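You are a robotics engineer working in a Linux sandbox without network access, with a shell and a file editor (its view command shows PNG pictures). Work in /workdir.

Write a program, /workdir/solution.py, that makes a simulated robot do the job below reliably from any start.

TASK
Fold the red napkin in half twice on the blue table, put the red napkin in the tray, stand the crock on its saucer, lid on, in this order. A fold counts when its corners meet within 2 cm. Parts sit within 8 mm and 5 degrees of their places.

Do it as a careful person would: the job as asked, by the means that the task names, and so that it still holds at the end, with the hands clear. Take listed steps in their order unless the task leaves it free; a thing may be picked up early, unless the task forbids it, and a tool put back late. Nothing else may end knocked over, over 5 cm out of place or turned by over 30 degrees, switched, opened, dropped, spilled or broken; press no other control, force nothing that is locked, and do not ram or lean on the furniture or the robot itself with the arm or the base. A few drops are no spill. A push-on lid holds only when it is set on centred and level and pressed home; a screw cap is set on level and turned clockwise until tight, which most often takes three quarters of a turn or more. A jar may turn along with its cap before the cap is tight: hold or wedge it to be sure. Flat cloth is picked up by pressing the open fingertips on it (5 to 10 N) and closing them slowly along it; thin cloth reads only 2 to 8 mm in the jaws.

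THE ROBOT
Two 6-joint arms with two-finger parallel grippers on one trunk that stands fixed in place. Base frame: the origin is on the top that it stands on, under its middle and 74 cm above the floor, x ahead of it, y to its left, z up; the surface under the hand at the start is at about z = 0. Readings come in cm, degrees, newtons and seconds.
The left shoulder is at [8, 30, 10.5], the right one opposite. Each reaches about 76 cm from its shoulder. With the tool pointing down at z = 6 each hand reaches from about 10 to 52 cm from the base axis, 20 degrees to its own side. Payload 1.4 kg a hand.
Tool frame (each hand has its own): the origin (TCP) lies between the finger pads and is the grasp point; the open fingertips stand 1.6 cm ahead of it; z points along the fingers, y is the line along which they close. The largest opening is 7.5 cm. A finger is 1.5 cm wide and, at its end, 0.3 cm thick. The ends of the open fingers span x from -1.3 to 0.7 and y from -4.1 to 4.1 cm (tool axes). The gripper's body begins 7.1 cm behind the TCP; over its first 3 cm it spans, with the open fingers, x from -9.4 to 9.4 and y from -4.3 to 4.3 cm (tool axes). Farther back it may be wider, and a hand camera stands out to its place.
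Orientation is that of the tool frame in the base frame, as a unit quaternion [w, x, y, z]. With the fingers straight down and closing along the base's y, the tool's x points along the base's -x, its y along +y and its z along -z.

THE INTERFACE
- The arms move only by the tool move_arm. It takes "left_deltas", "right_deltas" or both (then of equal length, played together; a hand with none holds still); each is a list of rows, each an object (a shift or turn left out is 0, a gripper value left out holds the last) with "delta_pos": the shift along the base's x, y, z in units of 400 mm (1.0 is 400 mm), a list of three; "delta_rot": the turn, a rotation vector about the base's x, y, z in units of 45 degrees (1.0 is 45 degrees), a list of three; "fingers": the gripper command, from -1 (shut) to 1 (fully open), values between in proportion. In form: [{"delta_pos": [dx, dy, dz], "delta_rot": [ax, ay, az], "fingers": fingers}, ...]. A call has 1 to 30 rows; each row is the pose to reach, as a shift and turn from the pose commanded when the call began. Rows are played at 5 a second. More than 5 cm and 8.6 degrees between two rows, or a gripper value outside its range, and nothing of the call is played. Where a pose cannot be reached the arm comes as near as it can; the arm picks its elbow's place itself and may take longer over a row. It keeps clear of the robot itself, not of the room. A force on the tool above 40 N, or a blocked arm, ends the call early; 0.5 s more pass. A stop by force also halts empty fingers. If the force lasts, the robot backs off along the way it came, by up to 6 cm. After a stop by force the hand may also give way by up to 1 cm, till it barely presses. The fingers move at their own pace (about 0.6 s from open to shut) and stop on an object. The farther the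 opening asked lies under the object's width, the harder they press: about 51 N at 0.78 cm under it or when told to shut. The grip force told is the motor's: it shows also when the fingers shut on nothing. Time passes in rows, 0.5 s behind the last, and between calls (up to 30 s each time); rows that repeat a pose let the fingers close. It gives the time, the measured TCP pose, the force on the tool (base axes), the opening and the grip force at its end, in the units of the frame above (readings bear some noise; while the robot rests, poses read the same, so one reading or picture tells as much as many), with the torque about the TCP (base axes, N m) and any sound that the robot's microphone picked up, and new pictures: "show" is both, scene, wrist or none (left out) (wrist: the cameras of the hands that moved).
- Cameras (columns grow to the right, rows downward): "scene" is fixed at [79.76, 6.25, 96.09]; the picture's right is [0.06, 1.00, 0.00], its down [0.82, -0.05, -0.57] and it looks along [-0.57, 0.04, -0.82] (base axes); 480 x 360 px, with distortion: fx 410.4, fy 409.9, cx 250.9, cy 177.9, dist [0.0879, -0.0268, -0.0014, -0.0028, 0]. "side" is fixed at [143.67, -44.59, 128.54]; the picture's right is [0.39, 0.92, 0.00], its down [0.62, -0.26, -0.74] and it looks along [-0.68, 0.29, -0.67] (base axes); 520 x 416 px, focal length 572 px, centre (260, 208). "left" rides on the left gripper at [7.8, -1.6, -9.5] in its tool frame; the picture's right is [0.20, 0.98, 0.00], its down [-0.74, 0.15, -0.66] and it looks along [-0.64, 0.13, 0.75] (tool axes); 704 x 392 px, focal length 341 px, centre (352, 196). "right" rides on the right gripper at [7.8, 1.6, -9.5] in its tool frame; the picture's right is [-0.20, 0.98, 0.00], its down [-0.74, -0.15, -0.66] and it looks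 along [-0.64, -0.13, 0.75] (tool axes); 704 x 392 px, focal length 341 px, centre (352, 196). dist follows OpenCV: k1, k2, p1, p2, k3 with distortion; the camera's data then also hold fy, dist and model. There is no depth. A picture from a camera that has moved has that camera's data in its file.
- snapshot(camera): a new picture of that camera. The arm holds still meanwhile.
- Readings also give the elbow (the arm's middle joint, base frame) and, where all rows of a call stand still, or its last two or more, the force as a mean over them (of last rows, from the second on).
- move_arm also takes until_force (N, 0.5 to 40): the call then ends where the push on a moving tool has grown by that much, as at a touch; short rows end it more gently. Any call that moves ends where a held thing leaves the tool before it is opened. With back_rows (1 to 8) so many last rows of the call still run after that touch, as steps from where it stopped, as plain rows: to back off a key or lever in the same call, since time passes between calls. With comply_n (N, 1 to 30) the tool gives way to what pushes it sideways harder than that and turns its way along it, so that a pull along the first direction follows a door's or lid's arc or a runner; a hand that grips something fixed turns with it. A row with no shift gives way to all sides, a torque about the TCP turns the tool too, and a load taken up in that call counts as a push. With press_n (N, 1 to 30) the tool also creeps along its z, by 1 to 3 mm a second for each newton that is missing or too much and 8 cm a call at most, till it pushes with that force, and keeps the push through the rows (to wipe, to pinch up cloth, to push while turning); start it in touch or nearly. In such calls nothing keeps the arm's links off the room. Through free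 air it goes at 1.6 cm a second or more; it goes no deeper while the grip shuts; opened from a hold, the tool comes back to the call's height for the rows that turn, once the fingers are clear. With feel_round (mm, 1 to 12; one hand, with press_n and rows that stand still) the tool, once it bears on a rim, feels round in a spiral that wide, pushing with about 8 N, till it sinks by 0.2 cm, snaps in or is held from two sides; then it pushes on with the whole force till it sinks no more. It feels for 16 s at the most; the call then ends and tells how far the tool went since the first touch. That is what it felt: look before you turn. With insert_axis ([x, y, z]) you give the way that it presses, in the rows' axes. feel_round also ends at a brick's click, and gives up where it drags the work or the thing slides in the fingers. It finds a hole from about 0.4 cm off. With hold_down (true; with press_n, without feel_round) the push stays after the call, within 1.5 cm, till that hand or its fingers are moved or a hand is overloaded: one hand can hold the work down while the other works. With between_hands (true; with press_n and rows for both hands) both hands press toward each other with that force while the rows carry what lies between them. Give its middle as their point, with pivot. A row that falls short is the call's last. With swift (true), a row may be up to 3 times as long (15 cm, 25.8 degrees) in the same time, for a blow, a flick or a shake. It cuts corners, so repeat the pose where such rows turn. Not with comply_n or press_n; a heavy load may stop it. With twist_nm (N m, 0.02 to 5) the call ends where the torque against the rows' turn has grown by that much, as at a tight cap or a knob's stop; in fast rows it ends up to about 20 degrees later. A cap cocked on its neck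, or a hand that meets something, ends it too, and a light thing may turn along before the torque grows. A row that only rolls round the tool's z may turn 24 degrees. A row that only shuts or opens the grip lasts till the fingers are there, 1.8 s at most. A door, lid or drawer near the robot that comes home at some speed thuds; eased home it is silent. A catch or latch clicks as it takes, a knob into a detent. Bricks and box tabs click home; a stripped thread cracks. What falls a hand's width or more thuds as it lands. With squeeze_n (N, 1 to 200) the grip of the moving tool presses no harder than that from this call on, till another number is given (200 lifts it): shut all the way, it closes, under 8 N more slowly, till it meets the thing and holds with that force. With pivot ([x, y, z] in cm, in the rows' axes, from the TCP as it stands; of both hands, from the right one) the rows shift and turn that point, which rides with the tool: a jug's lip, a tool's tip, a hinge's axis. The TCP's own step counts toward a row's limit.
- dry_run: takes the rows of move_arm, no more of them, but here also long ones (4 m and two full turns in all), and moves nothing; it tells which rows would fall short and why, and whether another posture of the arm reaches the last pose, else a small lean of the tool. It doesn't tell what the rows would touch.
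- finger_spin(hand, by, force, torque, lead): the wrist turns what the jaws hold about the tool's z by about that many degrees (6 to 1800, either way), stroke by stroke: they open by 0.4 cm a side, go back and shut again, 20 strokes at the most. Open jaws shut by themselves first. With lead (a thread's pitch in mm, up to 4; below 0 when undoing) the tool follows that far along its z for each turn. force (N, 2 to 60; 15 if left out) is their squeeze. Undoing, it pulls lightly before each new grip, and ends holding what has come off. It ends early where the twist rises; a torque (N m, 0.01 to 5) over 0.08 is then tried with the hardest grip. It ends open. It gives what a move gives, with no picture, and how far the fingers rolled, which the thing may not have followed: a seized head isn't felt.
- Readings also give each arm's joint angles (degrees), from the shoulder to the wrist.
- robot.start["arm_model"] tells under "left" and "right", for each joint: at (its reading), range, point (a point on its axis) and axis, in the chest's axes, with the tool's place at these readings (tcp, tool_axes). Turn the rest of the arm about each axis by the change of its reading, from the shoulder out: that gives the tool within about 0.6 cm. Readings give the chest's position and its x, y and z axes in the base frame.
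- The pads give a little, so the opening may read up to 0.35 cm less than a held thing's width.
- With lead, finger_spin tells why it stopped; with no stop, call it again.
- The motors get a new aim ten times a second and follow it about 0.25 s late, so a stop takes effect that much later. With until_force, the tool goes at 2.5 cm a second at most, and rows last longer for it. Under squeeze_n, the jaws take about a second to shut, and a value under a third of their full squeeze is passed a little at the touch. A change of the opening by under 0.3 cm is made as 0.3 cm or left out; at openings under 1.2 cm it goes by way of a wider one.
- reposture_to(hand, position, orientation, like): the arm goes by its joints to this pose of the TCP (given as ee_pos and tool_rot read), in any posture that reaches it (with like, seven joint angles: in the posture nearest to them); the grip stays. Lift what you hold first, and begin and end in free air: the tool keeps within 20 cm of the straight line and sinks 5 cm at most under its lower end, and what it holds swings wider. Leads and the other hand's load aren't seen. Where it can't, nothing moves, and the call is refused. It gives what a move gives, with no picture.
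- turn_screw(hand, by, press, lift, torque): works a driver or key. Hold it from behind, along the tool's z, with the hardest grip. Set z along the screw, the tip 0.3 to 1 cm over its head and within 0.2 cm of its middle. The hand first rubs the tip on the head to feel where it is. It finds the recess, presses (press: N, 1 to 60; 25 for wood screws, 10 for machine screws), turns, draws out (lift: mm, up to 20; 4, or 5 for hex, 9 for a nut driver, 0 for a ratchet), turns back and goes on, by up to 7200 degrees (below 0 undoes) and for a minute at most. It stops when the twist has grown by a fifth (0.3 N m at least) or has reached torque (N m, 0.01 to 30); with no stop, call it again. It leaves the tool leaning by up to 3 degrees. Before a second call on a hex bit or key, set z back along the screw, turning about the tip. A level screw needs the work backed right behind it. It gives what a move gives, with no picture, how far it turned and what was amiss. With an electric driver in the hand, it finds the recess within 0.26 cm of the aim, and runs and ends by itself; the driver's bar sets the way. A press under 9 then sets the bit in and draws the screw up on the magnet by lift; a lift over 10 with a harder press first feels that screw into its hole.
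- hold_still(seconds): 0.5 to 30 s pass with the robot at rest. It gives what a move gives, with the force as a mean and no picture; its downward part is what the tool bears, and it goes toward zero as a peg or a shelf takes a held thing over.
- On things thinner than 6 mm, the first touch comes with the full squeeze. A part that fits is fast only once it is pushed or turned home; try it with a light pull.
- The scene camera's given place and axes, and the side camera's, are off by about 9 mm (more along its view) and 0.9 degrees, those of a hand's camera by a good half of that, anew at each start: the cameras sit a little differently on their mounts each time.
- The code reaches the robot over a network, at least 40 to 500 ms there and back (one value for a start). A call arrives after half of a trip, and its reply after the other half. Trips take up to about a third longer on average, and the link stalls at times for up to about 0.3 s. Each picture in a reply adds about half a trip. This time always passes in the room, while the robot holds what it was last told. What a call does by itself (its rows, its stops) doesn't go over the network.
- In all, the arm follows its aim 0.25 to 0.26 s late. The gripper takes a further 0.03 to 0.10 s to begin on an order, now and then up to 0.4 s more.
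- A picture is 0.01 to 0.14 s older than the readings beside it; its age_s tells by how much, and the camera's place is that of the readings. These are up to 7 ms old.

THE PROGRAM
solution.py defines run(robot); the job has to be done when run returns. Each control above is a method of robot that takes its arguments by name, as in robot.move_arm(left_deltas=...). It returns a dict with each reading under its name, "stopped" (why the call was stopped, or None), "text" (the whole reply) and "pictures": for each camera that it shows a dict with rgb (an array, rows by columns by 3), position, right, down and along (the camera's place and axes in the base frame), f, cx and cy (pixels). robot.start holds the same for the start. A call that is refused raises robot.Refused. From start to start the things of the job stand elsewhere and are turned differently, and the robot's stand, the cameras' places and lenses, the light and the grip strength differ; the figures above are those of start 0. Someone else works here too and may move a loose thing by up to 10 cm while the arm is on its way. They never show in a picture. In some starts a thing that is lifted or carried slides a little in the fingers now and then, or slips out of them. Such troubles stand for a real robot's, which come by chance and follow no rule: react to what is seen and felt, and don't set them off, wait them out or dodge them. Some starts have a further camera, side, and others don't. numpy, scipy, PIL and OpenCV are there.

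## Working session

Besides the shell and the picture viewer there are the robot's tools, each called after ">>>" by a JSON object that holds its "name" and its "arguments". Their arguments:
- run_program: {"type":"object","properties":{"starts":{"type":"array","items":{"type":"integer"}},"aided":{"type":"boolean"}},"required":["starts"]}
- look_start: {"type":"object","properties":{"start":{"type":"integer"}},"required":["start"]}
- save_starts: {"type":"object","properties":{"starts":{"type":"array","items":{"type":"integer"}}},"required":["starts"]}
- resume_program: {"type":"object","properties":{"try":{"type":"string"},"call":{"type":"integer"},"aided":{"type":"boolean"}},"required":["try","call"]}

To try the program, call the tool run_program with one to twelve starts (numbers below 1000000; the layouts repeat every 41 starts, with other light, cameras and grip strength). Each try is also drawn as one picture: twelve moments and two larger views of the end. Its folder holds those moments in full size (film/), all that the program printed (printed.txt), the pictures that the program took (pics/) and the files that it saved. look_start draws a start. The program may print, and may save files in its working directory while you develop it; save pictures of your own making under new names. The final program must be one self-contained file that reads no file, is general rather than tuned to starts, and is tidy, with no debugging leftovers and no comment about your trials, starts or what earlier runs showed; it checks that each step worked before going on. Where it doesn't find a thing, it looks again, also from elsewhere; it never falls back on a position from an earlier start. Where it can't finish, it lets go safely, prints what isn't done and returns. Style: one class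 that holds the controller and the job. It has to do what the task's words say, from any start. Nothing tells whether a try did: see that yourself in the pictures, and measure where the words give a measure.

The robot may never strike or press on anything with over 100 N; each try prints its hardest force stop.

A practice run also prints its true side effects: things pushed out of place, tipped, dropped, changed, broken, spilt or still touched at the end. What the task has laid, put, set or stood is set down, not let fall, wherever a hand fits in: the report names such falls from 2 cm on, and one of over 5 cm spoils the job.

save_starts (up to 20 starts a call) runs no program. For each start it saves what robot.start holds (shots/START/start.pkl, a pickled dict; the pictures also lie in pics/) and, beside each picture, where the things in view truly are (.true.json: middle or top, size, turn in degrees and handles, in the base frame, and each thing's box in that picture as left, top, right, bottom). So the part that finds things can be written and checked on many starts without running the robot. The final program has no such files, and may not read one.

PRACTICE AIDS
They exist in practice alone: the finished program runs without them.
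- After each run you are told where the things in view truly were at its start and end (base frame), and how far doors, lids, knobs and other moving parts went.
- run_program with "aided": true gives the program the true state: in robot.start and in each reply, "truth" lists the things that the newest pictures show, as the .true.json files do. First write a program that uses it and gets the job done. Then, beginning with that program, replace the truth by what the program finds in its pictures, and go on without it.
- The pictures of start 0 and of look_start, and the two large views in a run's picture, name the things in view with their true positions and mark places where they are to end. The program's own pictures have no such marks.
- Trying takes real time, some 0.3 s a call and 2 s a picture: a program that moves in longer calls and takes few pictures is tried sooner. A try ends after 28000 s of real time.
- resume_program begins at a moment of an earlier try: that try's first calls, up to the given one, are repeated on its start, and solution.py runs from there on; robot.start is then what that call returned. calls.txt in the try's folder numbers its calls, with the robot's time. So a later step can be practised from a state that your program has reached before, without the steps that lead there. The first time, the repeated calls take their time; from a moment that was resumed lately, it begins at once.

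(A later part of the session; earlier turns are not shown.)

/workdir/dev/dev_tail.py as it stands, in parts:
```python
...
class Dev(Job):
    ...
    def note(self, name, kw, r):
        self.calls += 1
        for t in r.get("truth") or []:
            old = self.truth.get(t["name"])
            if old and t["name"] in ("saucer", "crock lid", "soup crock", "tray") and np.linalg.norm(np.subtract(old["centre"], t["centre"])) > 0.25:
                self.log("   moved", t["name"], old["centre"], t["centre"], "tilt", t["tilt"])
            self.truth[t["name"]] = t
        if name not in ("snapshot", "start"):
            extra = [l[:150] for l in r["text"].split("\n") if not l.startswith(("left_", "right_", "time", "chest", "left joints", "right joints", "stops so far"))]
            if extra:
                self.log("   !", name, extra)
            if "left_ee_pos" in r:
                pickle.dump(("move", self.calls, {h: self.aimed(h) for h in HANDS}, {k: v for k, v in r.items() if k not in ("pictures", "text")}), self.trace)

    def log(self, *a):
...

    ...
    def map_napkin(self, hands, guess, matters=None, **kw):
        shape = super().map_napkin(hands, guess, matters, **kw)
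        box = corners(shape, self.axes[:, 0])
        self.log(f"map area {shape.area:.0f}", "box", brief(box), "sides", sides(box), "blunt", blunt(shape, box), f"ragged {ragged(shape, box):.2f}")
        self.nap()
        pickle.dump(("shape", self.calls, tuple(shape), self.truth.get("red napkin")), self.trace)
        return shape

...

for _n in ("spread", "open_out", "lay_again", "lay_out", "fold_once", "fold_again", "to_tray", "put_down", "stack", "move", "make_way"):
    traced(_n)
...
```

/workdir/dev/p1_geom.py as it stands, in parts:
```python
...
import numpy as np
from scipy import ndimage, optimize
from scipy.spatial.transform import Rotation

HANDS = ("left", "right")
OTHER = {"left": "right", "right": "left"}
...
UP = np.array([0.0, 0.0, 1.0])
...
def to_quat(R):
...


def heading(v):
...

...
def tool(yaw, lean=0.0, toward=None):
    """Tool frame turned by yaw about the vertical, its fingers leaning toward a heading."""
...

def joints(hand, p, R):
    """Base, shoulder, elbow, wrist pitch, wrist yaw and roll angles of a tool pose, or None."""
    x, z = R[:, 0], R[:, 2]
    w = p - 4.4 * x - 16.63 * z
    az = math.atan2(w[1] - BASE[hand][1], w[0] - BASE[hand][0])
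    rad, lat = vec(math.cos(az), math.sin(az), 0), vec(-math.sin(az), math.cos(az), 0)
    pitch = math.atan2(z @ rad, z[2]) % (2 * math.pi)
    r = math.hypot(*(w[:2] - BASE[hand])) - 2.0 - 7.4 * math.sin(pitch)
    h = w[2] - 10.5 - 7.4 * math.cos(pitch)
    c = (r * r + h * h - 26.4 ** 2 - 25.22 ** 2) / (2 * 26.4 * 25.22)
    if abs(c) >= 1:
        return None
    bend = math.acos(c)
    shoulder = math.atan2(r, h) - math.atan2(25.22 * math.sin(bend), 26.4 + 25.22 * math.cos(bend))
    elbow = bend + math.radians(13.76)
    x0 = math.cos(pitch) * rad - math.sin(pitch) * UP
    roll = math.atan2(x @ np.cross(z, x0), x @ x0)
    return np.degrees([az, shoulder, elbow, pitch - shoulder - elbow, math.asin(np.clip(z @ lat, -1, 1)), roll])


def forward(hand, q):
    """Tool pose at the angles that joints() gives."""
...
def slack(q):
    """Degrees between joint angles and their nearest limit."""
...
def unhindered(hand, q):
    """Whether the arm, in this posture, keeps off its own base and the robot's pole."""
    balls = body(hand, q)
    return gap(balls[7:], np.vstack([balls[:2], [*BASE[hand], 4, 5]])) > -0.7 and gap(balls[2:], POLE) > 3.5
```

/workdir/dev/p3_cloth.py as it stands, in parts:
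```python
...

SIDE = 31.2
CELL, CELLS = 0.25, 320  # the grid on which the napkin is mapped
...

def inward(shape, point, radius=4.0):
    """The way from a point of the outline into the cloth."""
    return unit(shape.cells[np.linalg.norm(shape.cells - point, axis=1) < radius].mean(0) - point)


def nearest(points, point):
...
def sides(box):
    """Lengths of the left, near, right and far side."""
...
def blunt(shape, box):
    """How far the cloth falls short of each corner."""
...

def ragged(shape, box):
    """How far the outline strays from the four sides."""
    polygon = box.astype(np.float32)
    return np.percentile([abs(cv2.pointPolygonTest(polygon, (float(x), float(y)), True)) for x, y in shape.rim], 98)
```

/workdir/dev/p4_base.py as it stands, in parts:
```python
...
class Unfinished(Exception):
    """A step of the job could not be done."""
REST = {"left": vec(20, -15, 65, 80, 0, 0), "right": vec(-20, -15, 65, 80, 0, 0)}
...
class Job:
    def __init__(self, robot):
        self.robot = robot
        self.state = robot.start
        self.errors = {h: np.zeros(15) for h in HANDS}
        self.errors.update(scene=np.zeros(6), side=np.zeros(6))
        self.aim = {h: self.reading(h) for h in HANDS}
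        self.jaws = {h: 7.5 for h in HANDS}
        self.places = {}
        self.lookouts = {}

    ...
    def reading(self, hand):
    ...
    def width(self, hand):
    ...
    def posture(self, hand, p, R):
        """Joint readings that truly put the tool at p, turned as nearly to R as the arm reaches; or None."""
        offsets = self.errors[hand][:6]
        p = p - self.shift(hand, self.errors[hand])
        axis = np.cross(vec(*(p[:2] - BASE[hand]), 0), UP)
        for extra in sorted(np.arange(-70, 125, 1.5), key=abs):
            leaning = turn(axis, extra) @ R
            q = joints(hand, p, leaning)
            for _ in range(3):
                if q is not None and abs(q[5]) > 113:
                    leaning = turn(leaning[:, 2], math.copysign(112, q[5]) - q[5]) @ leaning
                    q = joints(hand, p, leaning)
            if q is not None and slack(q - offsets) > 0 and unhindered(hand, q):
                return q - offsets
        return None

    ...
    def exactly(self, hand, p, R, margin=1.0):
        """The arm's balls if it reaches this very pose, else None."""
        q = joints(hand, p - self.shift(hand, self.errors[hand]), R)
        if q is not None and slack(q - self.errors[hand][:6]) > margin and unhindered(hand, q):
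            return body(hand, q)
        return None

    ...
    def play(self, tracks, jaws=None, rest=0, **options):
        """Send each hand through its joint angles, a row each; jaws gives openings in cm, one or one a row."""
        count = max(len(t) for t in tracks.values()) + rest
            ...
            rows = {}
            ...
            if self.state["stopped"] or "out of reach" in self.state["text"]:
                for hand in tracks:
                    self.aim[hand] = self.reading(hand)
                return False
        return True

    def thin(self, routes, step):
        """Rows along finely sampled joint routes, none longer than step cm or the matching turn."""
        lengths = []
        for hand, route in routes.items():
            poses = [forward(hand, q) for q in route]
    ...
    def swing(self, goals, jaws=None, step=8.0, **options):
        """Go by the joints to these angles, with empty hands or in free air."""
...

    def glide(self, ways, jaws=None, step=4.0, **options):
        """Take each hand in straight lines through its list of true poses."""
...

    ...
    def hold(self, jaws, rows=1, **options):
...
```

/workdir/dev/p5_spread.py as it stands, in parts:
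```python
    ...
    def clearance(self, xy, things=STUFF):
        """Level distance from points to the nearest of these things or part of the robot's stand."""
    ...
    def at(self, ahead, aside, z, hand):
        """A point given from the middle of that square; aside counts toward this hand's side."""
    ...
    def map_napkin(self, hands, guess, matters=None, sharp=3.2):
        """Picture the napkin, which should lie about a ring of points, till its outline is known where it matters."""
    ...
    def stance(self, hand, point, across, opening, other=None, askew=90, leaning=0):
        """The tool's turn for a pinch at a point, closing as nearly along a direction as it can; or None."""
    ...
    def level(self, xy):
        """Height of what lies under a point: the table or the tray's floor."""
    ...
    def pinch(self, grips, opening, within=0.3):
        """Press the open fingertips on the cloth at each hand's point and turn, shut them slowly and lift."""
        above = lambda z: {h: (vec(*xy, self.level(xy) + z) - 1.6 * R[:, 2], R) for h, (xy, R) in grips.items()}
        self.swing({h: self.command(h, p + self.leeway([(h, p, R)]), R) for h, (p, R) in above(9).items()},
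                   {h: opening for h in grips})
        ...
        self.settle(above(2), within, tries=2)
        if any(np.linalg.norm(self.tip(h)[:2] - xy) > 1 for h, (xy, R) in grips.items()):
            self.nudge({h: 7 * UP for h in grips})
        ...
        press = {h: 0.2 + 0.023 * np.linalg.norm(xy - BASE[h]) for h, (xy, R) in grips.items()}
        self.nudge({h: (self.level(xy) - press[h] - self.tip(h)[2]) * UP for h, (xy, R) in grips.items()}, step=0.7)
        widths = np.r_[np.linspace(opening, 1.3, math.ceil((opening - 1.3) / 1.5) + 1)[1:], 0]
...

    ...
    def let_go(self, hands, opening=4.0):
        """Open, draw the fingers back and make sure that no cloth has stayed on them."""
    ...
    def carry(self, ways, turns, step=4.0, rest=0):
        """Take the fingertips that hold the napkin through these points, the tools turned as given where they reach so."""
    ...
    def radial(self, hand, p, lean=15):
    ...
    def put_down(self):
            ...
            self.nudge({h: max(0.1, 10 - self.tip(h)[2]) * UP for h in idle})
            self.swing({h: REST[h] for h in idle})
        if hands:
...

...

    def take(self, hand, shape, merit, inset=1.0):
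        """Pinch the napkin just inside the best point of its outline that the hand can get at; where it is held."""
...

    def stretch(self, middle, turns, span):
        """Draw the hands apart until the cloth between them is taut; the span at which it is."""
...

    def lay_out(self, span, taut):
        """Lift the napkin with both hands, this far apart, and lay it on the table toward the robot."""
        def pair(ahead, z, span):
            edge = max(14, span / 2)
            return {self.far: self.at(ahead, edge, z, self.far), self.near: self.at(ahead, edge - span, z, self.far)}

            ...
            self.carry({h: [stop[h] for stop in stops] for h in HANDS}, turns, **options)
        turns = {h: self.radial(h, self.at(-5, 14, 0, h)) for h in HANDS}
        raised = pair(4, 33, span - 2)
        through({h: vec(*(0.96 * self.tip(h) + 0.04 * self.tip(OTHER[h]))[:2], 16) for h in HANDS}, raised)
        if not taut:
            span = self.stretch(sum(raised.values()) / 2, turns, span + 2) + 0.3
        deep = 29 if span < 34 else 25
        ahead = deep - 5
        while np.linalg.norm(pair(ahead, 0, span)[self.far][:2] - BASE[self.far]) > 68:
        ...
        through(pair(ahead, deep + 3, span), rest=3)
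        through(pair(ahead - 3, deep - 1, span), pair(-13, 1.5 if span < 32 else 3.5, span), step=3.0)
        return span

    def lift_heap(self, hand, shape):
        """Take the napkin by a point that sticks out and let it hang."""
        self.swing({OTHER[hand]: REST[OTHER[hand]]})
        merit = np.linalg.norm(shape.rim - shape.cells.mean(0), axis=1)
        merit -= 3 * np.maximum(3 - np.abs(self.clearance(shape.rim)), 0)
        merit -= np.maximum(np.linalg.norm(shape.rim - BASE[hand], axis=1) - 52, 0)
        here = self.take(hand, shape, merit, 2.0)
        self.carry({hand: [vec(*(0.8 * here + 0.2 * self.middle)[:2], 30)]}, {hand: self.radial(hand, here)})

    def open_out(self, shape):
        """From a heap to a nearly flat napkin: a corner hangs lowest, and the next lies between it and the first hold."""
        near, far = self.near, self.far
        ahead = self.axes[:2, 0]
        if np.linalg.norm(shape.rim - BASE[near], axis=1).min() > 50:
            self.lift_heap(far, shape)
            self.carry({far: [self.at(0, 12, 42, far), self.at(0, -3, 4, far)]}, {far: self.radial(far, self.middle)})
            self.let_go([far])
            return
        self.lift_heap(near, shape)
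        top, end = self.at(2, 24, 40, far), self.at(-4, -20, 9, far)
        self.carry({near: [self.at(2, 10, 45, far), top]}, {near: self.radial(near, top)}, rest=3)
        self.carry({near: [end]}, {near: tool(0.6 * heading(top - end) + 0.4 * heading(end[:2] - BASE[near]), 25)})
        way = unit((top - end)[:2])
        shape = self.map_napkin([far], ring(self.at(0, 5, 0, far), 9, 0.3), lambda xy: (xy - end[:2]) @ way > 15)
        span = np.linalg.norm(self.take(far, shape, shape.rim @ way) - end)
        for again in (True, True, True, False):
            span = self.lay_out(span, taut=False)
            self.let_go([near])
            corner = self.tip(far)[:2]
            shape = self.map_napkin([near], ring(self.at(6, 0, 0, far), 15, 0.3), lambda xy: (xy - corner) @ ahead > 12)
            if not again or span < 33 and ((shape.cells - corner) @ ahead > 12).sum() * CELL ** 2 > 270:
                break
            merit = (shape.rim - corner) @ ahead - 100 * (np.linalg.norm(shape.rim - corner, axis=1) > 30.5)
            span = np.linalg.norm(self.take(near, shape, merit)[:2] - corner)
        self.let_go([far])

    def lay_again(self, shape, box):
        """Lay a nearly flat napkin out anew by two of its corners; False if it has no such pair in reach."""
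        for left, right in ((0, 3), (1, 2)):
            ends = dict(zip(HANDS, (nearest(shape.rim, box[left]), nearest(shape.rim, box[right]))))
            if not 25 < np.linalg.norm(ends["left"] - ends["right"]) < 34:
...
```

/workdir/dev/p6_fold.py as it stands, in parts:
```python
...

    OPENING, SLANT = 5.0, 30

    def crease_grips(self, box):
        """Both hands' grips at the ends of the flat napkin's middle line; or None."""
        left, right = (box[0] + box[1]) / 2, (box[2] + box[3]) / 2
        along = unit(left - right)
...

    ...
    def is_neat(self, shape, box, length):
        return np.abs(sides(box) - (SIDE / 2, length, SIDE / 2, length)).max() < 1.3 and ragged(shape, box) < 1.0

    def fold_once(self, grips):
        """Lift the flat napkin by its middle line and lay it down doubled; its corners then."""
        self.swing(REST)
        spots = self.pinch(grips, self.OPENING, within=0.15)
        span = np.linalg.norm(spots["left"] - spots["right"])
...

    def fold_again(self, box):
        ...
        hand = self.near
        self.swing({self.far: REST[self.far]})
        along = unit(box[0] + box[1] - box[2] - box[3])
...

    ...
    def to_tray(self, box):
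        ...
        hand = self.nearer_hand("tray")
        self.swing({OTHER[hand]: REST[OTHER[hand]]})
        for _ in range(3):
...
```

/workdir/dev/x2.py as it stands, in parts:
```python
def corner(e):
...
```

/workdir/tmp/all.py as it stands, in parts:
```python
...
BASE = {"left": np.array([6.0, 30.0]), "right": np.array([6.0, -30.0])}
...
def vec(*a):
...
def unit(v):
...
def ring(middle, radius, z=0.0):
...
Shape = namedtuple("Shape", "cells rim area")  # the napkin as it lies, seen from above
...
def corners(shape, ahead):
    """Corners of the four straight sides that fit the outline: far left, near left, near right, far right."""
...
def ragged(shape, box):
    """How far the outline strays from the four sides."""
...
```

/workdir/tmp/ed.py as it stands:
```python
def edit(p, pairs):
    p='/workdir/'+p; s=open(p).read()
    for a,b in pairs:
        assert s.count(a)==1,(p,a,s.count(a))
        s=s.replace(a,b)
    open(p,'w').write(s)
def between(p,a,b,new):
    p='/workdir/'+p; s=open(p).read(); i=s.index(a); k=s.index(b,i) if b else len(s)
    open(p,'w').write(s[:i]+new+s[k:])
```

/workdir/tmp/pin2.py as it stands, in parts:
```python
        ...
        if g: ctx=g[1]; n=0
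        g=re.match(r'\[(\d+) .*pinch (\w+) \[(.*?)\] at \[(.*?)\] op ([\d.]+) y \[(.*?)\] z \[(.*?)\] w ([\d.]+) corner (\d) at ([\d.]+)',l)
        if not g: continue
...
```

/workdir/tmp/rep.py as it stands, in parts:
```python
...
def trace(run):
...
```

View /workdir/tmp/m.png

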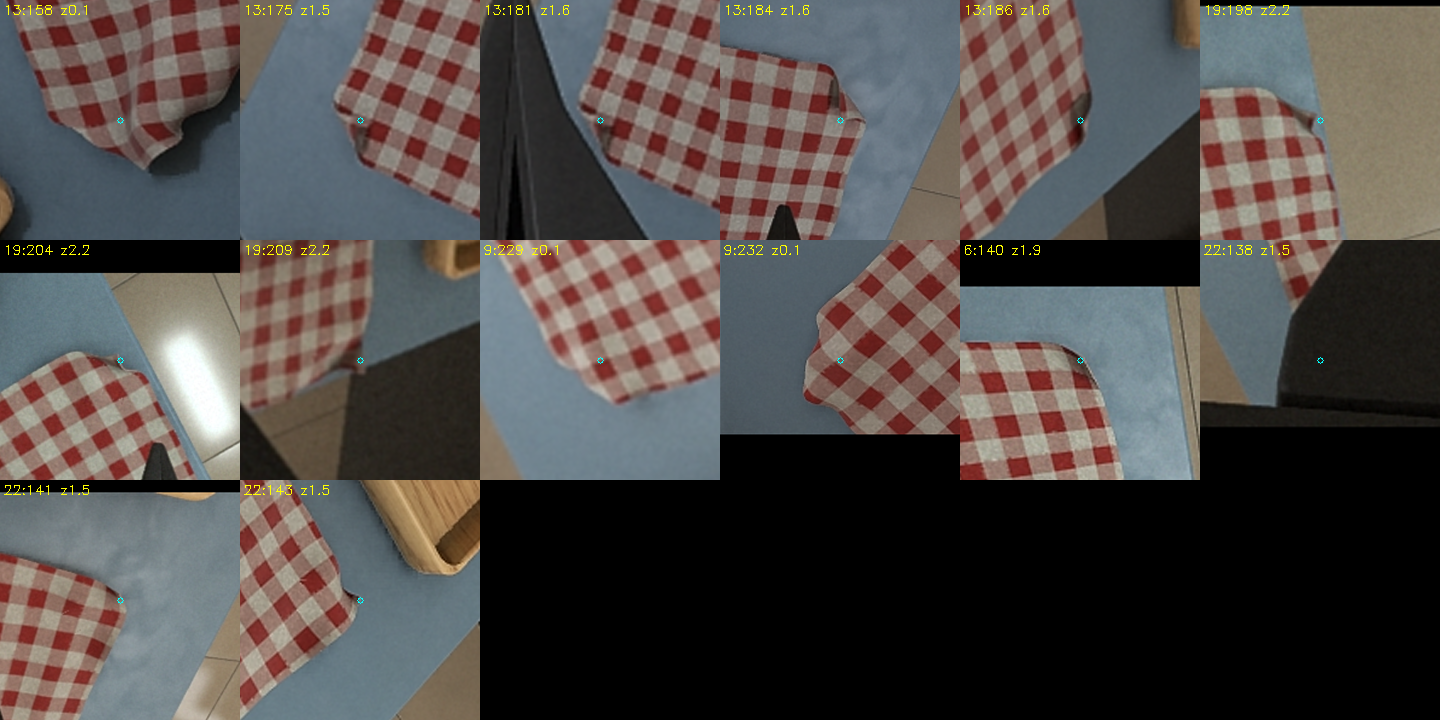

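```bash
cd /workdir; cat > tmp/ear.py <<'E'
exec(open('/workdir/tmp/rep.py').read())
import re
for run in sorted(os.listdir('/workdir/runs')):
    if run[:3] not in sys.argv[1:]: continue
    T=trace(run); Z=[t[2] for t in T if t[0]=='zone']
    P=[(int(g[1]),int(g[4]),float(g[5]),float(g[3]),g[2]) for g in (re.search(r'\[(\d+) .* pinch .* op ([\d.]+) .* w ([\d.]+) corner (\d) at ([\d.]+)',l) for l in open(f'/workdir/runs/{run}/log.txt')) if g]
    for t in T:
        if t[0]!='shape' or not t[3]: continue
        sh=Shape(*t[2])
        if sh.area<600: continue
        box=corners(sh,Z[0]['axes'][:,0]); C=np.array(t[3]['own_corners'])
        far=box[0]-box[3]; back=vec(-far[1],far[0])/np.linalg.norm(far); d=(sh.rim-box[0])@back
        if ragged(Shape(sh.cells,sh.rim[d<19],0),box)>2.0: continue
        out=[]
        for k in (0,3):
            i=np.linalg.norm(C[:,:2]-box[k],axis=1).argmin(); e=np.linalg.norm(C[i,:2]-box[k])
            out.append(f"c{i} z{C[i,2]} e{e:.1f} {'EAR' if C[i,2]>0.9 or e>2 else '   '} "+' '.join(f"{p[0]}:d{p[2]}w{p[3]}" for p in P if p[0]<t[1] and p[1]==i and p[2]<4.5).ljust(50))
        print((run[9:]+':'+str(t[1])).ljust(7),*out)
E
python3 tmp/ear.py 014 | cut -c1-170
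```

```text
1:111   c2 z0.2 e0.3                                                        c1 z1.0 e0.5 EAR 33:d3.5w0.22 55:d2.7w0.7                          
1:123   c2 z0.2 e0.4                                                        c1 z1.0 e0.9 EAR 33:d3.5w0.22 55:d2.7w0.7                          
1:145   c3 z0.1 e2.7 EAR 70:d1.3w0.18                                       c0 z1.5 e1.5 EAR 88:d1.8w0.0 94:d2.2w0.2                           
1:158   c3 z0.1 e2.6 EAR 70:d1.3w0.18                                       c0 z1.5 e1.2 EAR 88:d1.8w0.0 94:d2.2w0.2                           
11:79   c1 z0.1 e0.4                                                        c0 z0.1 e0.4                                                       
11:104  c1 z0.1 e0.4                                                        c0 z0.1 e1.4     86:d4.3w0.0                                       
13:92   c3 z0.1 e0.6                                                        c0 z0.7 e0.7                                                       
13:102  c3 z0.1 e0.5                                                        c0 z0.7 e0.5                                                       
13:176  c3 z1.5 e3.8 EAR 109:d0.2w0.19 135:d2.2w0.23                        c2 z0.9 e0.5     60:d3.4w0.08                                      
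13:186  c3 z1.6 e3.9 EAR 109:d0.2w0.19 135:d2.2w0.23                        c2 z0.9 e0.4     60:d3.4w0.08                                      
13:263  c3 z1.1 e1.9 EAR 109:d0.2w0.19 135:d2.2w0.23 193:d1.6w0.23 219:d1.6w0.3 c0 z2.9 e1.3 EAR 109:d3.9w0.0 165:d0.9w0.19                        
19:199  c3 z2.2 e2.9 EAR 33:d0.9w0.2 108:d1.9w0.2 156:d1.3w0.2              c0 z0.2 e1.1     63:d4.0w0.0 133:d4.4w0.0                          
19:209  c3 z2.2 e2.4 EAR 33:d0.9w0.2 108:d1.9w0.2 156:d1.3w0.2              c0 z0.2 e0.5     63:d4.0w0.0 133:d4.4w0.0                          
2:79    c3 z0.1 e0.9                                                        c0 z0.4 e0.5                                                       
2:87    c3 z0.1 e0.7                                                        c0 z0.4 e0.3                                                       
2:109   c2 z0.6 e0.7     68:d1.0w0.19                                       c1 z0.9 e1.0     50:d0.4w0.19                                      
2:216   c1 z0.6 e1.8     50:d0.4w0.19 116:d0.6w0.21 145:d4.0w0.21           c2 z0.1 e0.4     68:d1.0w0.19 116:d3.6w0.0                         
2:226   c1 z0.6 e1.7     50:d0.4w0.19 116:d0.6w0.21 145:d4.0w0.21           c2 z0.1 e0.2     68:d1.0w0.19 116:d3.6w0.0                         
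22:94   c3 z0.1 e4.4 EAR                                                    c0 z0.4 e0.2                                                       
22:111  c3 z1.5 e1.9 EAR                                                    c2 z0.1 e1.1     62:d2.9w0.09 83:d1.8w0.17                         
22:143  c3 z1.5 e2.0 EAR                                                    c2 z0.1 e0.4     62:d2.9w0.09 83:d1.8w0.17                         
22:165  c0 z0.1 e0.6     100:d0.6w0.18 128:d1.7w0.23                        c1 z0.1 e0.4     44:d0.8w0.18 128:d2.8w0.17                        
22:185  c3 z1.5 e2.1 EAR 150:d1.7w0.22                                      c2 z0.1 e0.9     62:d2.9w0.09 83:d1.8w0.17 150:d0.7w0.2            
29:77   c1 z0.1 e0.7                                                        c2 z0.7 e0.3     30:d1.4w0.06                                      
29:154  c1 z1.7 e1.3 EAR 83:d1.9w0.2                                        c0 z0.1 e0.9     62:d0.7w0.17 109:d3.4w0.26                        
29:162  c1 z1.7 e1.1 EAR 83:d1.9w0.2                                        c0 z0.1 e0.4     62:d0.7w0.17 109:d3.4w0.26                        
29:241  c0 z0.4 e2.7 EAR 62:d0.7w0.17 109:d3.4w0.26 169:d3.5w0.0            c1 z0.1 e1.2     83:d1.9w0.2 169:d1.4w0.17 196:d0.9w0.2            
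29:249  c0 z0.4 e0.2     62:d0.7w0.17 109:d3.4w0.26 169:d3.5w0.0            c1 z0.1 e0.7     83:d1.9w0.2 169:d1.4w0.17 196:d0.9w0.2            
3:78    c1 z0.1 e0.3     31:d3.5w0.17                                       c2 z0.1 e1.1                                                       
3:88    c1 z0.1 e0.4     31:d3.5w0.17                                       c2 z0.1 e0.4                                                       
6:144   c1 z1.9 e1.9 EAR 58:d2.2w0.18                                       c2 z0.1 e0.5                                                       
6:169   c0 z0.1 e2.9 EAR 91:d3.1w0.0 121:d3.6w0.0 127:d2.6w0.15             c3 z1.3 e0.8 EAR 73:d1.5w0.2 121:d1.2w0.24                         
6:246   c2 z0.1 e1.1     152:d0.4w0.09 206:d2.2w0.19                        c1 z0.1 e5.4 EAR 58:d2.2w0.18 152:d2.1w0.17                        
6:254   c2 z0.1 e1.2     152:d0.4w0.09 206:d2.2w0.19                        c1 z0.1 e5.4 EAR 58:d2.2w0.18 152:d2.1w0.17                        
9:204   c0 z0.2 e0.8                                                        c1 z0.1 e0.3     71:d3.2w0.0 78:d4.2w0.14                          
9:232   c3 z0.1 e3.9 EAR 98:d4.0w0.14 179:d1.9w0.18                         c2 z0.1 e0.1     37:d3.0w0.14 116:d1.4w0.14 161:d1.2w0.18          
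9:264   c0 z0.1 e1.3     212:d2.6w0.0 219:d1.5w0.18                         c1 z0.1 e0.7     71:d3.2w0.0 78:d4.2w0.14 212:d0.3w0.18            
```

```bash
cd /workdir; cat > tmp/slide.py <<'E'
exec(open('/workdir/tmp/rep.py').read())
import re
D=[]
for run in sorted(os.listdir('/workdir/runs')):
    if run[:3] not in sys.argv[1:]: continue
    for l in open(f'/workdir/runs/{run}/log.txt'):
        g=re.search(r'pinch (\w+) \[(.*?)\] at \[(.*?)\] op ([\d.]+) y \[(.*?)\] z \[(.*?)\] w ([\d.]+)',l)
        if g:
            f=lambda s:vec(*map(float,s.replace(',',' ').split())); p,a,y,z=f(g[2]),f(g[3]),f(g[5]),f(g[6]); u=unit(p-BASE[g[1]]); t=vec(-u[1],u[0])
            D.append([np.linalg.norm(p-BASE[g[1]]),z[:2]@u,z[:2]@t,(a[:2]-p)@u,(a[:2]-p)@t,a[2],float(g[7])])
D=np.array(D); print(len(D))
for lo,hi in ((0,25),(25,33),(33,41),(41,47),(47,53),(53,70)):
  for a,b in ((-1,-.05),(-.05,.15),(.15,.35),(.35,1)):
    m=(D[:,0]>lo)&(D[:,0]<=hi)&(D[:,1]>a)&(D[:,1]<=b)
    if m.sum(): print(lo,hi,'lean',a,b,m.sum(),'mean lean',D[m,1:3].mean(0),'slide',D[m,3:6].mean(0),'sd',D[m,3:6].std(0))
A=np.c_[np.ones(len(D)),D[:,0]-40,D[:,1],D[:,2]]
for k in (3,4):
    c=np.linalg.lstsq(A,D[:,k],rcond=None)[0]; print(np.round(c,3).tolist(),(D[:,k]-A@c).std())
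E
python3 tmp/slide.py 014; cat tmp/pin2.py | head -40
```

```text
165
0 25 lean -1 -0.05 1 mean lean [-0.36  0.02] slide [-0.4  -0.34  0.59] sd [0. 0. 0.]
0 25 lean -0.05 0.15 7 mean lean [0. 0.] slide [ 0.55 -0.29  0.15] sd [0.33 0.25 0.22]
25 33 lean -1 -0.05 1 mean lean [-0.14 -0.58] slide [-0.4  -0.26  0.58] sd [0. 0. 0.]
25 33 lean -0.05 0.15 27 mean lean [0. 0.] slide [0.19 0.09 0.09] sd [0.43 0.22 0.17]
33 41 lean -1 -0.05 2 mean lean [-0.18 -0.2 ] slide [ 0.04 -0.04  0.46] sd [0.33 0.1  0.01]
33 41 lean -0.05 0.15 53 mean lean [ 0. -0.] slide [0.02 0.04 0.06] sd [0.37 0.33 0.18]
33 41 lean 0.15 0.35 1 mean lean [ 0.24 -0.59] slide [ 0.65 -0.84  0.57] sd [0. 0. 0.]
41 47 lean -0.05 0.15 38 mean lean [ 0.03 -0.01] slide [0.1  0.12 0.13] sd [0.23 0.34 0.16]
47 53 lean -0.05 0.15 11 mean lean [0.07 0.01] slide [0.47 0.17 0.29] sd [0.39 0.42 0.32]
47 53 lean 0.15 0.35 5 mean lean [ 0.2  -0.16] slide [ 0.49 -0.15  0.5 ] sd [0.23 0.44 0.16]
53 70 lean -0.05 0.15 2 mean lean [ 0.11 -0.25] slide [ 0.62 -0.36  0.37] sd [0.09 0.01 0.02]
53 70 lean 0.15 0.35 1 mean lean [0.34 0.12] slide [0.94 0.41 0.4 ] sd [0. 0. 0.]
53 70 lean 0.35 1 16 mean lean [ 0.5  -0.14] slide [ 1.34 -0.06  0.71] sd [0.4  0.33 0.14]
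[0.104, -0.007, 2.611, -0.047] 0.3731450249843522
[0.08, 0.007, -0.217, 1.114] 0.31799132509151856
import sys,re
exec(open('/workdir/tmp/rep.py').read())
rows=[]
for d in sorted(glob.glob(f'/workdir/runs/{sys.argv[1]}_start*')):
    name=d.split('/')[-1]; T=trace(name); M={t[1]:t for t in T if t[0]=='move'}; V=[t for t in T if t[0]=='view']; S=[t for t in T if t[0]=='shape']
    j=Job(FakeRobot(V[0][4])); j.errors=V[-1][5]
    for l in open(d+'/log.txt').read().split('\n'):
        g=re.search(r'> (open_out|lay_again|fold_once|fold_again|to_tray)',l)
        if g: ctx=g[1]; n=0
        g=re.match(r'\[(\d+) .*pinch (\w+) \[(.*?)\] at \[(.*?)\] op ([\d.]+) y \[(.*?)\] z \[(.*?)\] w ([\d.]+) corner (\d) at ([\d.]+)',l)
        if not g: continue
        n+=1
        if ctx=='open_out' and n==1: continue
        c=int(g[1]); h=g[2]; p=vec(*map(float,g[3].split(',')))
        sh=Shape(*[s for s in S if s[1]<c][-1][2]); inw=inward(sh,p)
        out=[]
        for k in (c-3,c-2,c-1):
            j.state=M[k][3]; P,R=j.pose(h); y=R[:,1]*(-np.sign(R[:2,1]@inw)); tq=vec(*M[k][3][h+'_wrist_torque'])
            ax=np.cross(y,UP)  # +torque about ax lifts the outer finger
            out.append((np.degrees(np.arcsin(y[2])),tq@ax,M[k][3][h+'_force'][2]))
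        w=min([M[k][3][h+'_width'] for k in (c,)]); rad=p-BASE[h]
        rows.append((out[1][0],f"{name[9:]:>2}:{c:<4}{h[0]} r{np.linalg.norm(rad):3.0f} out{wrap(heading(y)-heading(rad)):5.0f} op{g[5]} tilt {out[0][0]:4.1f} {out[1][0]:4.1f} {out[2][0]:4.1f} tq {out[1][1]-out[0][1]:5.2f} F{out[1][2]:3.0f} w {w:.2f} c {g[10]} "+('FAIL' if w<0.13 else '')))
rows.sort()
for r in rows: print(r[1])
```

```bash
cd /workdir; cp -r dev dev_bak014; cat > tmp/t.py <<'E'
exec(open('/workdir/tmp/ed.py').read())
edit('dev/p1_geom.py',[
('from scipy import ndimage, optimize\n','from scipy import ndimage, optimize, spatial\n'),
('''def joints(hand, p, R):
    """Base, shoulder, elbow, wrist pitch, wrist yaw and roll angles of a tool pose, or None."""''','''def joints(hand, p, R):
    """Base, shoulder, elbow, wrist pitch, wrist yaw and roll angles of a tool pose; out of reach, the arm is straight."""'''),
('''    c = (r * r + h * h - 26.4 ** 2 - 25.22 ** 2) / (2 * 26.4 * 25.22)
    if abs(c) >= 1:
        return None
    bend = math.acos(c)
''','''    bend = math.acos(max(-1.0, min(1.0, (r * r + h * h - 26.4 ** 2 - 25.22 ** 2) / (2 * 26.4 * 25.22))))
'''),
('> -0.7 and gap','> 0.1 and gap'),
])
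edit('dev/p3_cloth.py',[
('SIDE = 31.2','SIDE = 31.4'),
('''def inward(shape, point, radius=4.0):
    """The way from a point of the outline into the cloth."""
    return unit(shape.cells[np.linalg.norm(shape.cells - point, axis=1) < radius].mean(0) - point)
''','''def pointed(shape):
    """How far each point of the outline juts out: 0 on a straight edge and 1 at a square corner."""
    around = spatial.cKDTree(shape.cells).query_ball_point(shape.rim, 4.0, return_length=True) * CELL ** 2
    return np.clip(2 - around / (4 * math.pi), 0, 1)


def holds_beside(shape, tip):
    """Points for a pinch near both edges that meet at a tip, each with its edge's direction.

    They keep away from the tip itself, because a pinched corner stays creased.
    """
    far = np.linalg.norm(shape.cells - tip, axis=1)
    arc, way = shape.cells[np.abs(far - 7) < CELL], unit(shape.cells[far < 4].mean(0) - tip)
    aside = np.arctan2((arc - tip) @ (-way[1], way[0]), (arc - tip) @ way)
    ends = (arc[aside.argmin()], arc[aside.argmax()]) if len(arc) else (tip, tip)
    return [(nearest(shape.cells, 0.72 * a + 0.28 * b), unit(a - tip)) for a, b in (ends, ends[::-1])]
'''),
('''def ragged(shape, box):
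    """How far the outline strays from the four sides."""
    polygon = box.astype(np.float32)
    return np.percentile([abs(cv2.pointPolygonTest(polygon, (float(x), float(y)), True)) for x, y in shape.rim], 98)
''','''def ragged(rim, box):
    """How far points of the outline stray from the four sides."""
    polygon = box.astype(np.float32)
    return np.percentile([abs(cv2.pointPolygonTest(polygon, (float(x), float(y)), True)) for x, y in rim], 98)


def unevenness(shape, box):
    """How badly the napkin lies from its far side to past its middle line; under 1 if it is flat there.

    Its near side may be turned over, since that falls open when the napkin hangs.
    """
    along = unit(box[0] - box[3])
    back = vec(-along[1], along[0])
    skew = max(abs(unit(box[1] - box[0]) @ along), abs(unit(box[2] - box[3]) @ along))
    return max(abs(sides(box)[3] - SIDE) / 1.3, skew / 0.1, blunt(shape, box)[[0, 3]].max() / 1.5,
               ragged(shape.rim[(shape.rim - box[0]) @ back < 19], box) / 0.9, 22 / sides(box).min().clip(1) * 1.0 - 0.0)
'''.replace(' * 1.0 - 0.0','')),
])
edit('dev/p4_base.py',[
('if q is not None and abs(q[5]) > 113:','if abs(q[5]) > 113:'),
('if q is not None and slack(q - offsets) > 0 and','if slack(q - offsets) > 0 and'),
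('if q is not None and slack(q - self.errors[hand][:6]) > margin and','if slack(q - self.errors[hand][:6]) > margin and'),
('''                for hand in tracks:
                    self.aim[hand] = self.reading(hand)
                return False
''','''                for hand in tracks:
                    if self.state["stopped"] or "short by 0.0 cm" not in self.state["text"]:
                        self.aim[hand] = self.reading(hand)
                    else:
                        self.aim[hand] = self.aim[hand][0], self.reading(hand)[1]
                if not self.state["stopped"]:
                    self.adrift.update(tracks)
                return False
'''),
('''        self.places = {}
''','''        self.adrift = set()  # hands whose aim is known only roughly, since a row fell short
        self.places = {}
'''),
('''    def glide(self, ways''','''    def rest(self, *hands):
        """Take empty hands out of the way."""
        self.swing({h: REST[h] for h in hands})
        for hand in self.adrift.intersection(hands):
            p, R = self.aim[hand] = forward(hand, REST[hand])
            self.state = self.robot.reposture_to(hand=hand, position=p.tolist(), orientation=to_quat(R),
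                                                 like=self.state[hand + "_joint angles"])
            self.adrift.remove(hand)

    def glide(self, ways'''),
])
edit('dev/p5_spread.py',[
('''        above = lambda z: {h: (vec(*xy, self.level(xy) + z) - 1.6 * R[:, 2], R) for h, (xy, R) in grips.items()}
''','''        # A leaning finger touches with its edge, and slides ahead as it is pressed down.
        touch = {h: vec(*(xy - 1.5 * R[:2, 2]), self.level(xy) + 1.1 * abs(R[2, 0])) for h, (xy, R) in grips.items()}
        above = lambda z: {h: (touch[h] + z * UP - 1.6 * R[:, 2], R) for h, (xy, R) in grips.items()}
'''),
('np.linalg.norm(self.tip(h)[:2] - xy) > 1 for h, (xy, R) in grips.items()','np.linalg.norm((self.tip(h) - touch[h])[:2]) > 1.2 for h in grips'),
('(self.level(xy) - press[h] - self.tip(h)[2]) * UP for h, (xy, R) in grips.items()}','(touch[h][2] - press[h] - self.tip(h)[2]) * UP for h in grips}'),
('            self.swing({h: REST[h] for h in idle})','            self.rest(*idle)'),
('edge = max(14, span / 2)','edge = max(11, span / 2)'),
('self.at(-5, 14, 0, h)','self.at(-5, 12, 0, h)'),
('def lay_out(self, span, taut):','def lay_out(self, span):'),
('''        if not taut:
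            span = self.stretch(sum(raised.values()) / 2, turns, span + 2) + 0.3
        deep = 29 if span < 34 else 25
''','''        span = self.stretch(sum(raised.values()) / 2, turns, span + 2) + 0.3
        deep = 29 if span < 31 else 25
'''),
('''pair(-13, 1.5 if span < 32 else 3.5, span), step=3.0)
        return span
''','''pair(-13, 2 if span < 31 else 3.5, span), step=3.0)
'''),
])
between('dev/p5_spread.py','    def take(self','    def stretch(self','''    def take(self, hand, shape, merit, toward):
        """Pinch the napkin beside the best tip of its outline that can be got at, if possible on the side toward a point."""
        for _ in range(4):
            score, options = merit(shape.rim) + 15 * pointed(shape), []
            for _ in range(12):
                tip = shape.rim[score.argmax()]
                holds = sorted(holds_beside(shape, tip), key=lambda hold: np.linalg.norm(hold[0] - toward[:2]))
                options = ((p, self.stance(hand, p, edge, 4.0, askew=askew)) for askew in (20, 60) for p, edge in holds)
                grip = next((option for option in options if option[1] is not None), None)
                if grip:
                    break
                score[np.linalg.norm(shape.rim - tip, axis=1) < 5] -= 100
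            else:
                break
            spot = self.pinch({hand: grip}, 4.0)[hand]
            if self.width(hand) > 0.11:
                return spot
            if self.holds(hand):
                self.let_go([hand])
            shape = self.map_napkin([hand], ring(tip, 8, 0.3), lambda xy: np.linalg.norm(xy - tip, axis=1) < 9)
            toward = 2 * tip - grip[0]
        raise Unfinished("the napkin could not be pinched")

''')
between('dev/p5_spread.py','    def lift_heap(self',None,'''    def lift_heap(self, hand, shape):
        """Take the napkin by a part that sticks out and let it hang."""
        def merit(rim):
            cramped = 3 * np.maximum(4 - np.abs(self.clearance(rim)), 0)
            remote = np.maximum(np.linalg.norm(rim - BASE[hand], axis=1) - 52, 0)
            return np.linalg.norm(rim - rim.mean(0), axis=1) - cramped - remote
        self.rest(OTHER[hand])
        here = self.take(hand, shape, merit, BASE[hand])
        self.carry({hand: [vec(*(0.8 * here + 0.2 * self.middle)[:2], 30)]}, {hand: self.radial(hand, here)})

    def draw_out(self, shape):
        """Let the heap hang from one hand and trail it on the table; the other hand takes the corner that hung lowest."""
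        near, far = self.near, self.far
        if np.linalg.norm(shape.rim - BASE[near], axis=1).min() > 50:
            self.lift_heap(far, shape)
            self.carry({far: [self.at(0, 12, 42, far), self.at(0, -3, 4, far)]}, {far: self.radial(far, self.middle)})
            self.let_go([far])
            self.rest(far)
            shape = self.map_napkin([near], ring(self.middle, 12, 0.3))
        self.lift_heap(near, shape)
        top, end = self.at(2, 24, 40, far), self.at(-4, -20, 9, far)
        self.carry({near: [self.at(2, 10, 45, far), top]}, {near: self.radial(near, top)}, rest=3)
        self.carry({near: [end]}, {near: tool(0.6 * heading(top - end) + 0.4 * heading(end[:2] - BASE[near]), 25)})
        way = unit((top - end)[:2])
        shape = self.map_napkin([far], ring(self.at(0, 5, 0, far), 9, 0.3), lambda xy: (xy - end[:2]) @ way > 12)
        self.take(far, shape, lambda rim: rim @ way, self.at(20, 0, 0, far))

    def take_next(self, shape, way):
        """With the free hand take the corner, one side's length from the held one, that lies farthest along a way."""
        held = self.tip(self.far)[:2]

        def merit(rim):
            return rim @ way - 3 * np.maximum(np.abs(np.linalg.norm(rim - held, axis=1) - 27) - 6, 0)
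        self.take(self.near, shape, merit, held)

    def open_out(self):
        """Lay the napkin out from both hands, going from corner to corner till it hangs by one of its sides."""
        ahead = self.axes[:2, 0]
        for again in (True, True, True, False):
            self.lay_out(np.linalg.norm((self.tip("left") - self.tip("right"))[:2]))
            self.let_go([self.near])
            held = self.tip(self.far)[:2]
            shape = self.map_napkin([self.near], ring(self.at(6, 0, 0, self.far), 15, 0.3), lambda xy: (xy - held) @ ahead > 10)
            if not again or unevenness(shape, corners(shape, ahead)) < 1.4:
                break
            self.take_next(shape, ahead)
        self.let_go([self.far])

    def spread(self):
        """Lay the napkin out flat; the grips for its first fold."""
        guess = ring(self.places["napkin"], 11, 0.3)
        for _ in range(6):
            shape = self.map_napkin(HANDS, guess)
            box = corners(shape, self.axes[:, 0])
            grips = self.crease_grips(box) if unevenness(shape, box) < self.EVEN else None
            if grips:
                return grips
            if shape.area > 650:
                across = unit((self.at(0, -1, 0, self.far) - self.middle)[:2])
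                self.rest(self.near)
                self.take(self.far, shape, lambda rim: rim @ (0.5 * self.axes[:2, 0] - across), self.at(15, 0, 0, self.far))
                self.take_next(shape, across)
            else:
                self.draw_out(shape)
            self.open_out()
            guess = ring(self.middle, 19, 0.3)
        raise Unfinished("the napkin would not lie flat")
''')
edit('dev/p6_fold.py',[
('OPENING, SLANT = 5.0, 30','OPENING, SLANT, EVEN = 4.0, 30, 1.0'),
('left, right = (box[0] + box[1]) / 2, (box[2] + box[3]) / 2','left, right = (box[k] + SIDE / 2 * unit(box[n] - box[k]) for k, n in ((0, 1), (3, 2)))'),
('ragged(shape, box) < 1.0','ragged(shape.rim, box) < 1.0'),
('        self.swing(REST)\n','        self.rest(*HANDS)\n'),
('self.swing({self.far: REST[self.far]})','self.rest(self.far)'),
('self.swing({OTHER[hand]: REST[OTHER[hand]]})','self.rest(OTHER[hand])'),
])
edit('dev/dev_tail.py',[
('f"ragged {ragged(shape, box):.2f}")','f"ragged {ragged(shape.rim, box):.2f} uneven {unevenness(shape, box):.2f}")'),
('"lay_again", ','"draw_out", '),
('l[:150] for l','l[:220] for l'),
])
E
python3 tmp/t.py; grep -n "is None\|is not None" dev/p4_base.py dev/p5_spread.py | head -20; grep -n "inward\|is_flat\|lay_again" dev/p*.py
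```

```text
dev/p4_base.py:42:        e = self.errors[hand] if errors is None else errors
dev/p4_base.py:67:        if q is None:
dev/p4_base.py:81:            if all(self.posture(hand, p + (x, 0, 0), R) is not None for hand, p, R in poses):
dev/p4_base.py:159:                    route.append(route[-1] if q is None else q)
dev/p4_base.py:169:                if q is not None and np.linalg.norm(self.pose(hand)[0] - p) > within:
dev/p4_base.py:182:        e = self.errors[view["name"]] if errors is None else errors
dev/p4_base.py:191:        e = self.errors[hand] if errors is None else errors
dev/p4_base.py:242:        others = body(OTHER[hand], self.aimed(OTHER[hand]) if other is None else other)
dev/p4_base.py:260:            if self.places[name] is not None:
dev/p4_base.py:276:            raise Unfinished("not found: " + ", ".join(n for n, p in self.places.items() if p is None))
dev/p5_spread.py:88:        others = body(OTHER[hand], self.aimed(OTHER[hand]) if other is None else other)
dev/p5_spread.py:101:            if low is not None and high is not None and gap(low, others) > APART and gap(low[6:-1], crockery) > 0.5:
dev/p5_spread.py:110:            if R is None:
dev/p5_spread.py:206:                grip = next((option for option in options if option[1] is not None), None)
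```

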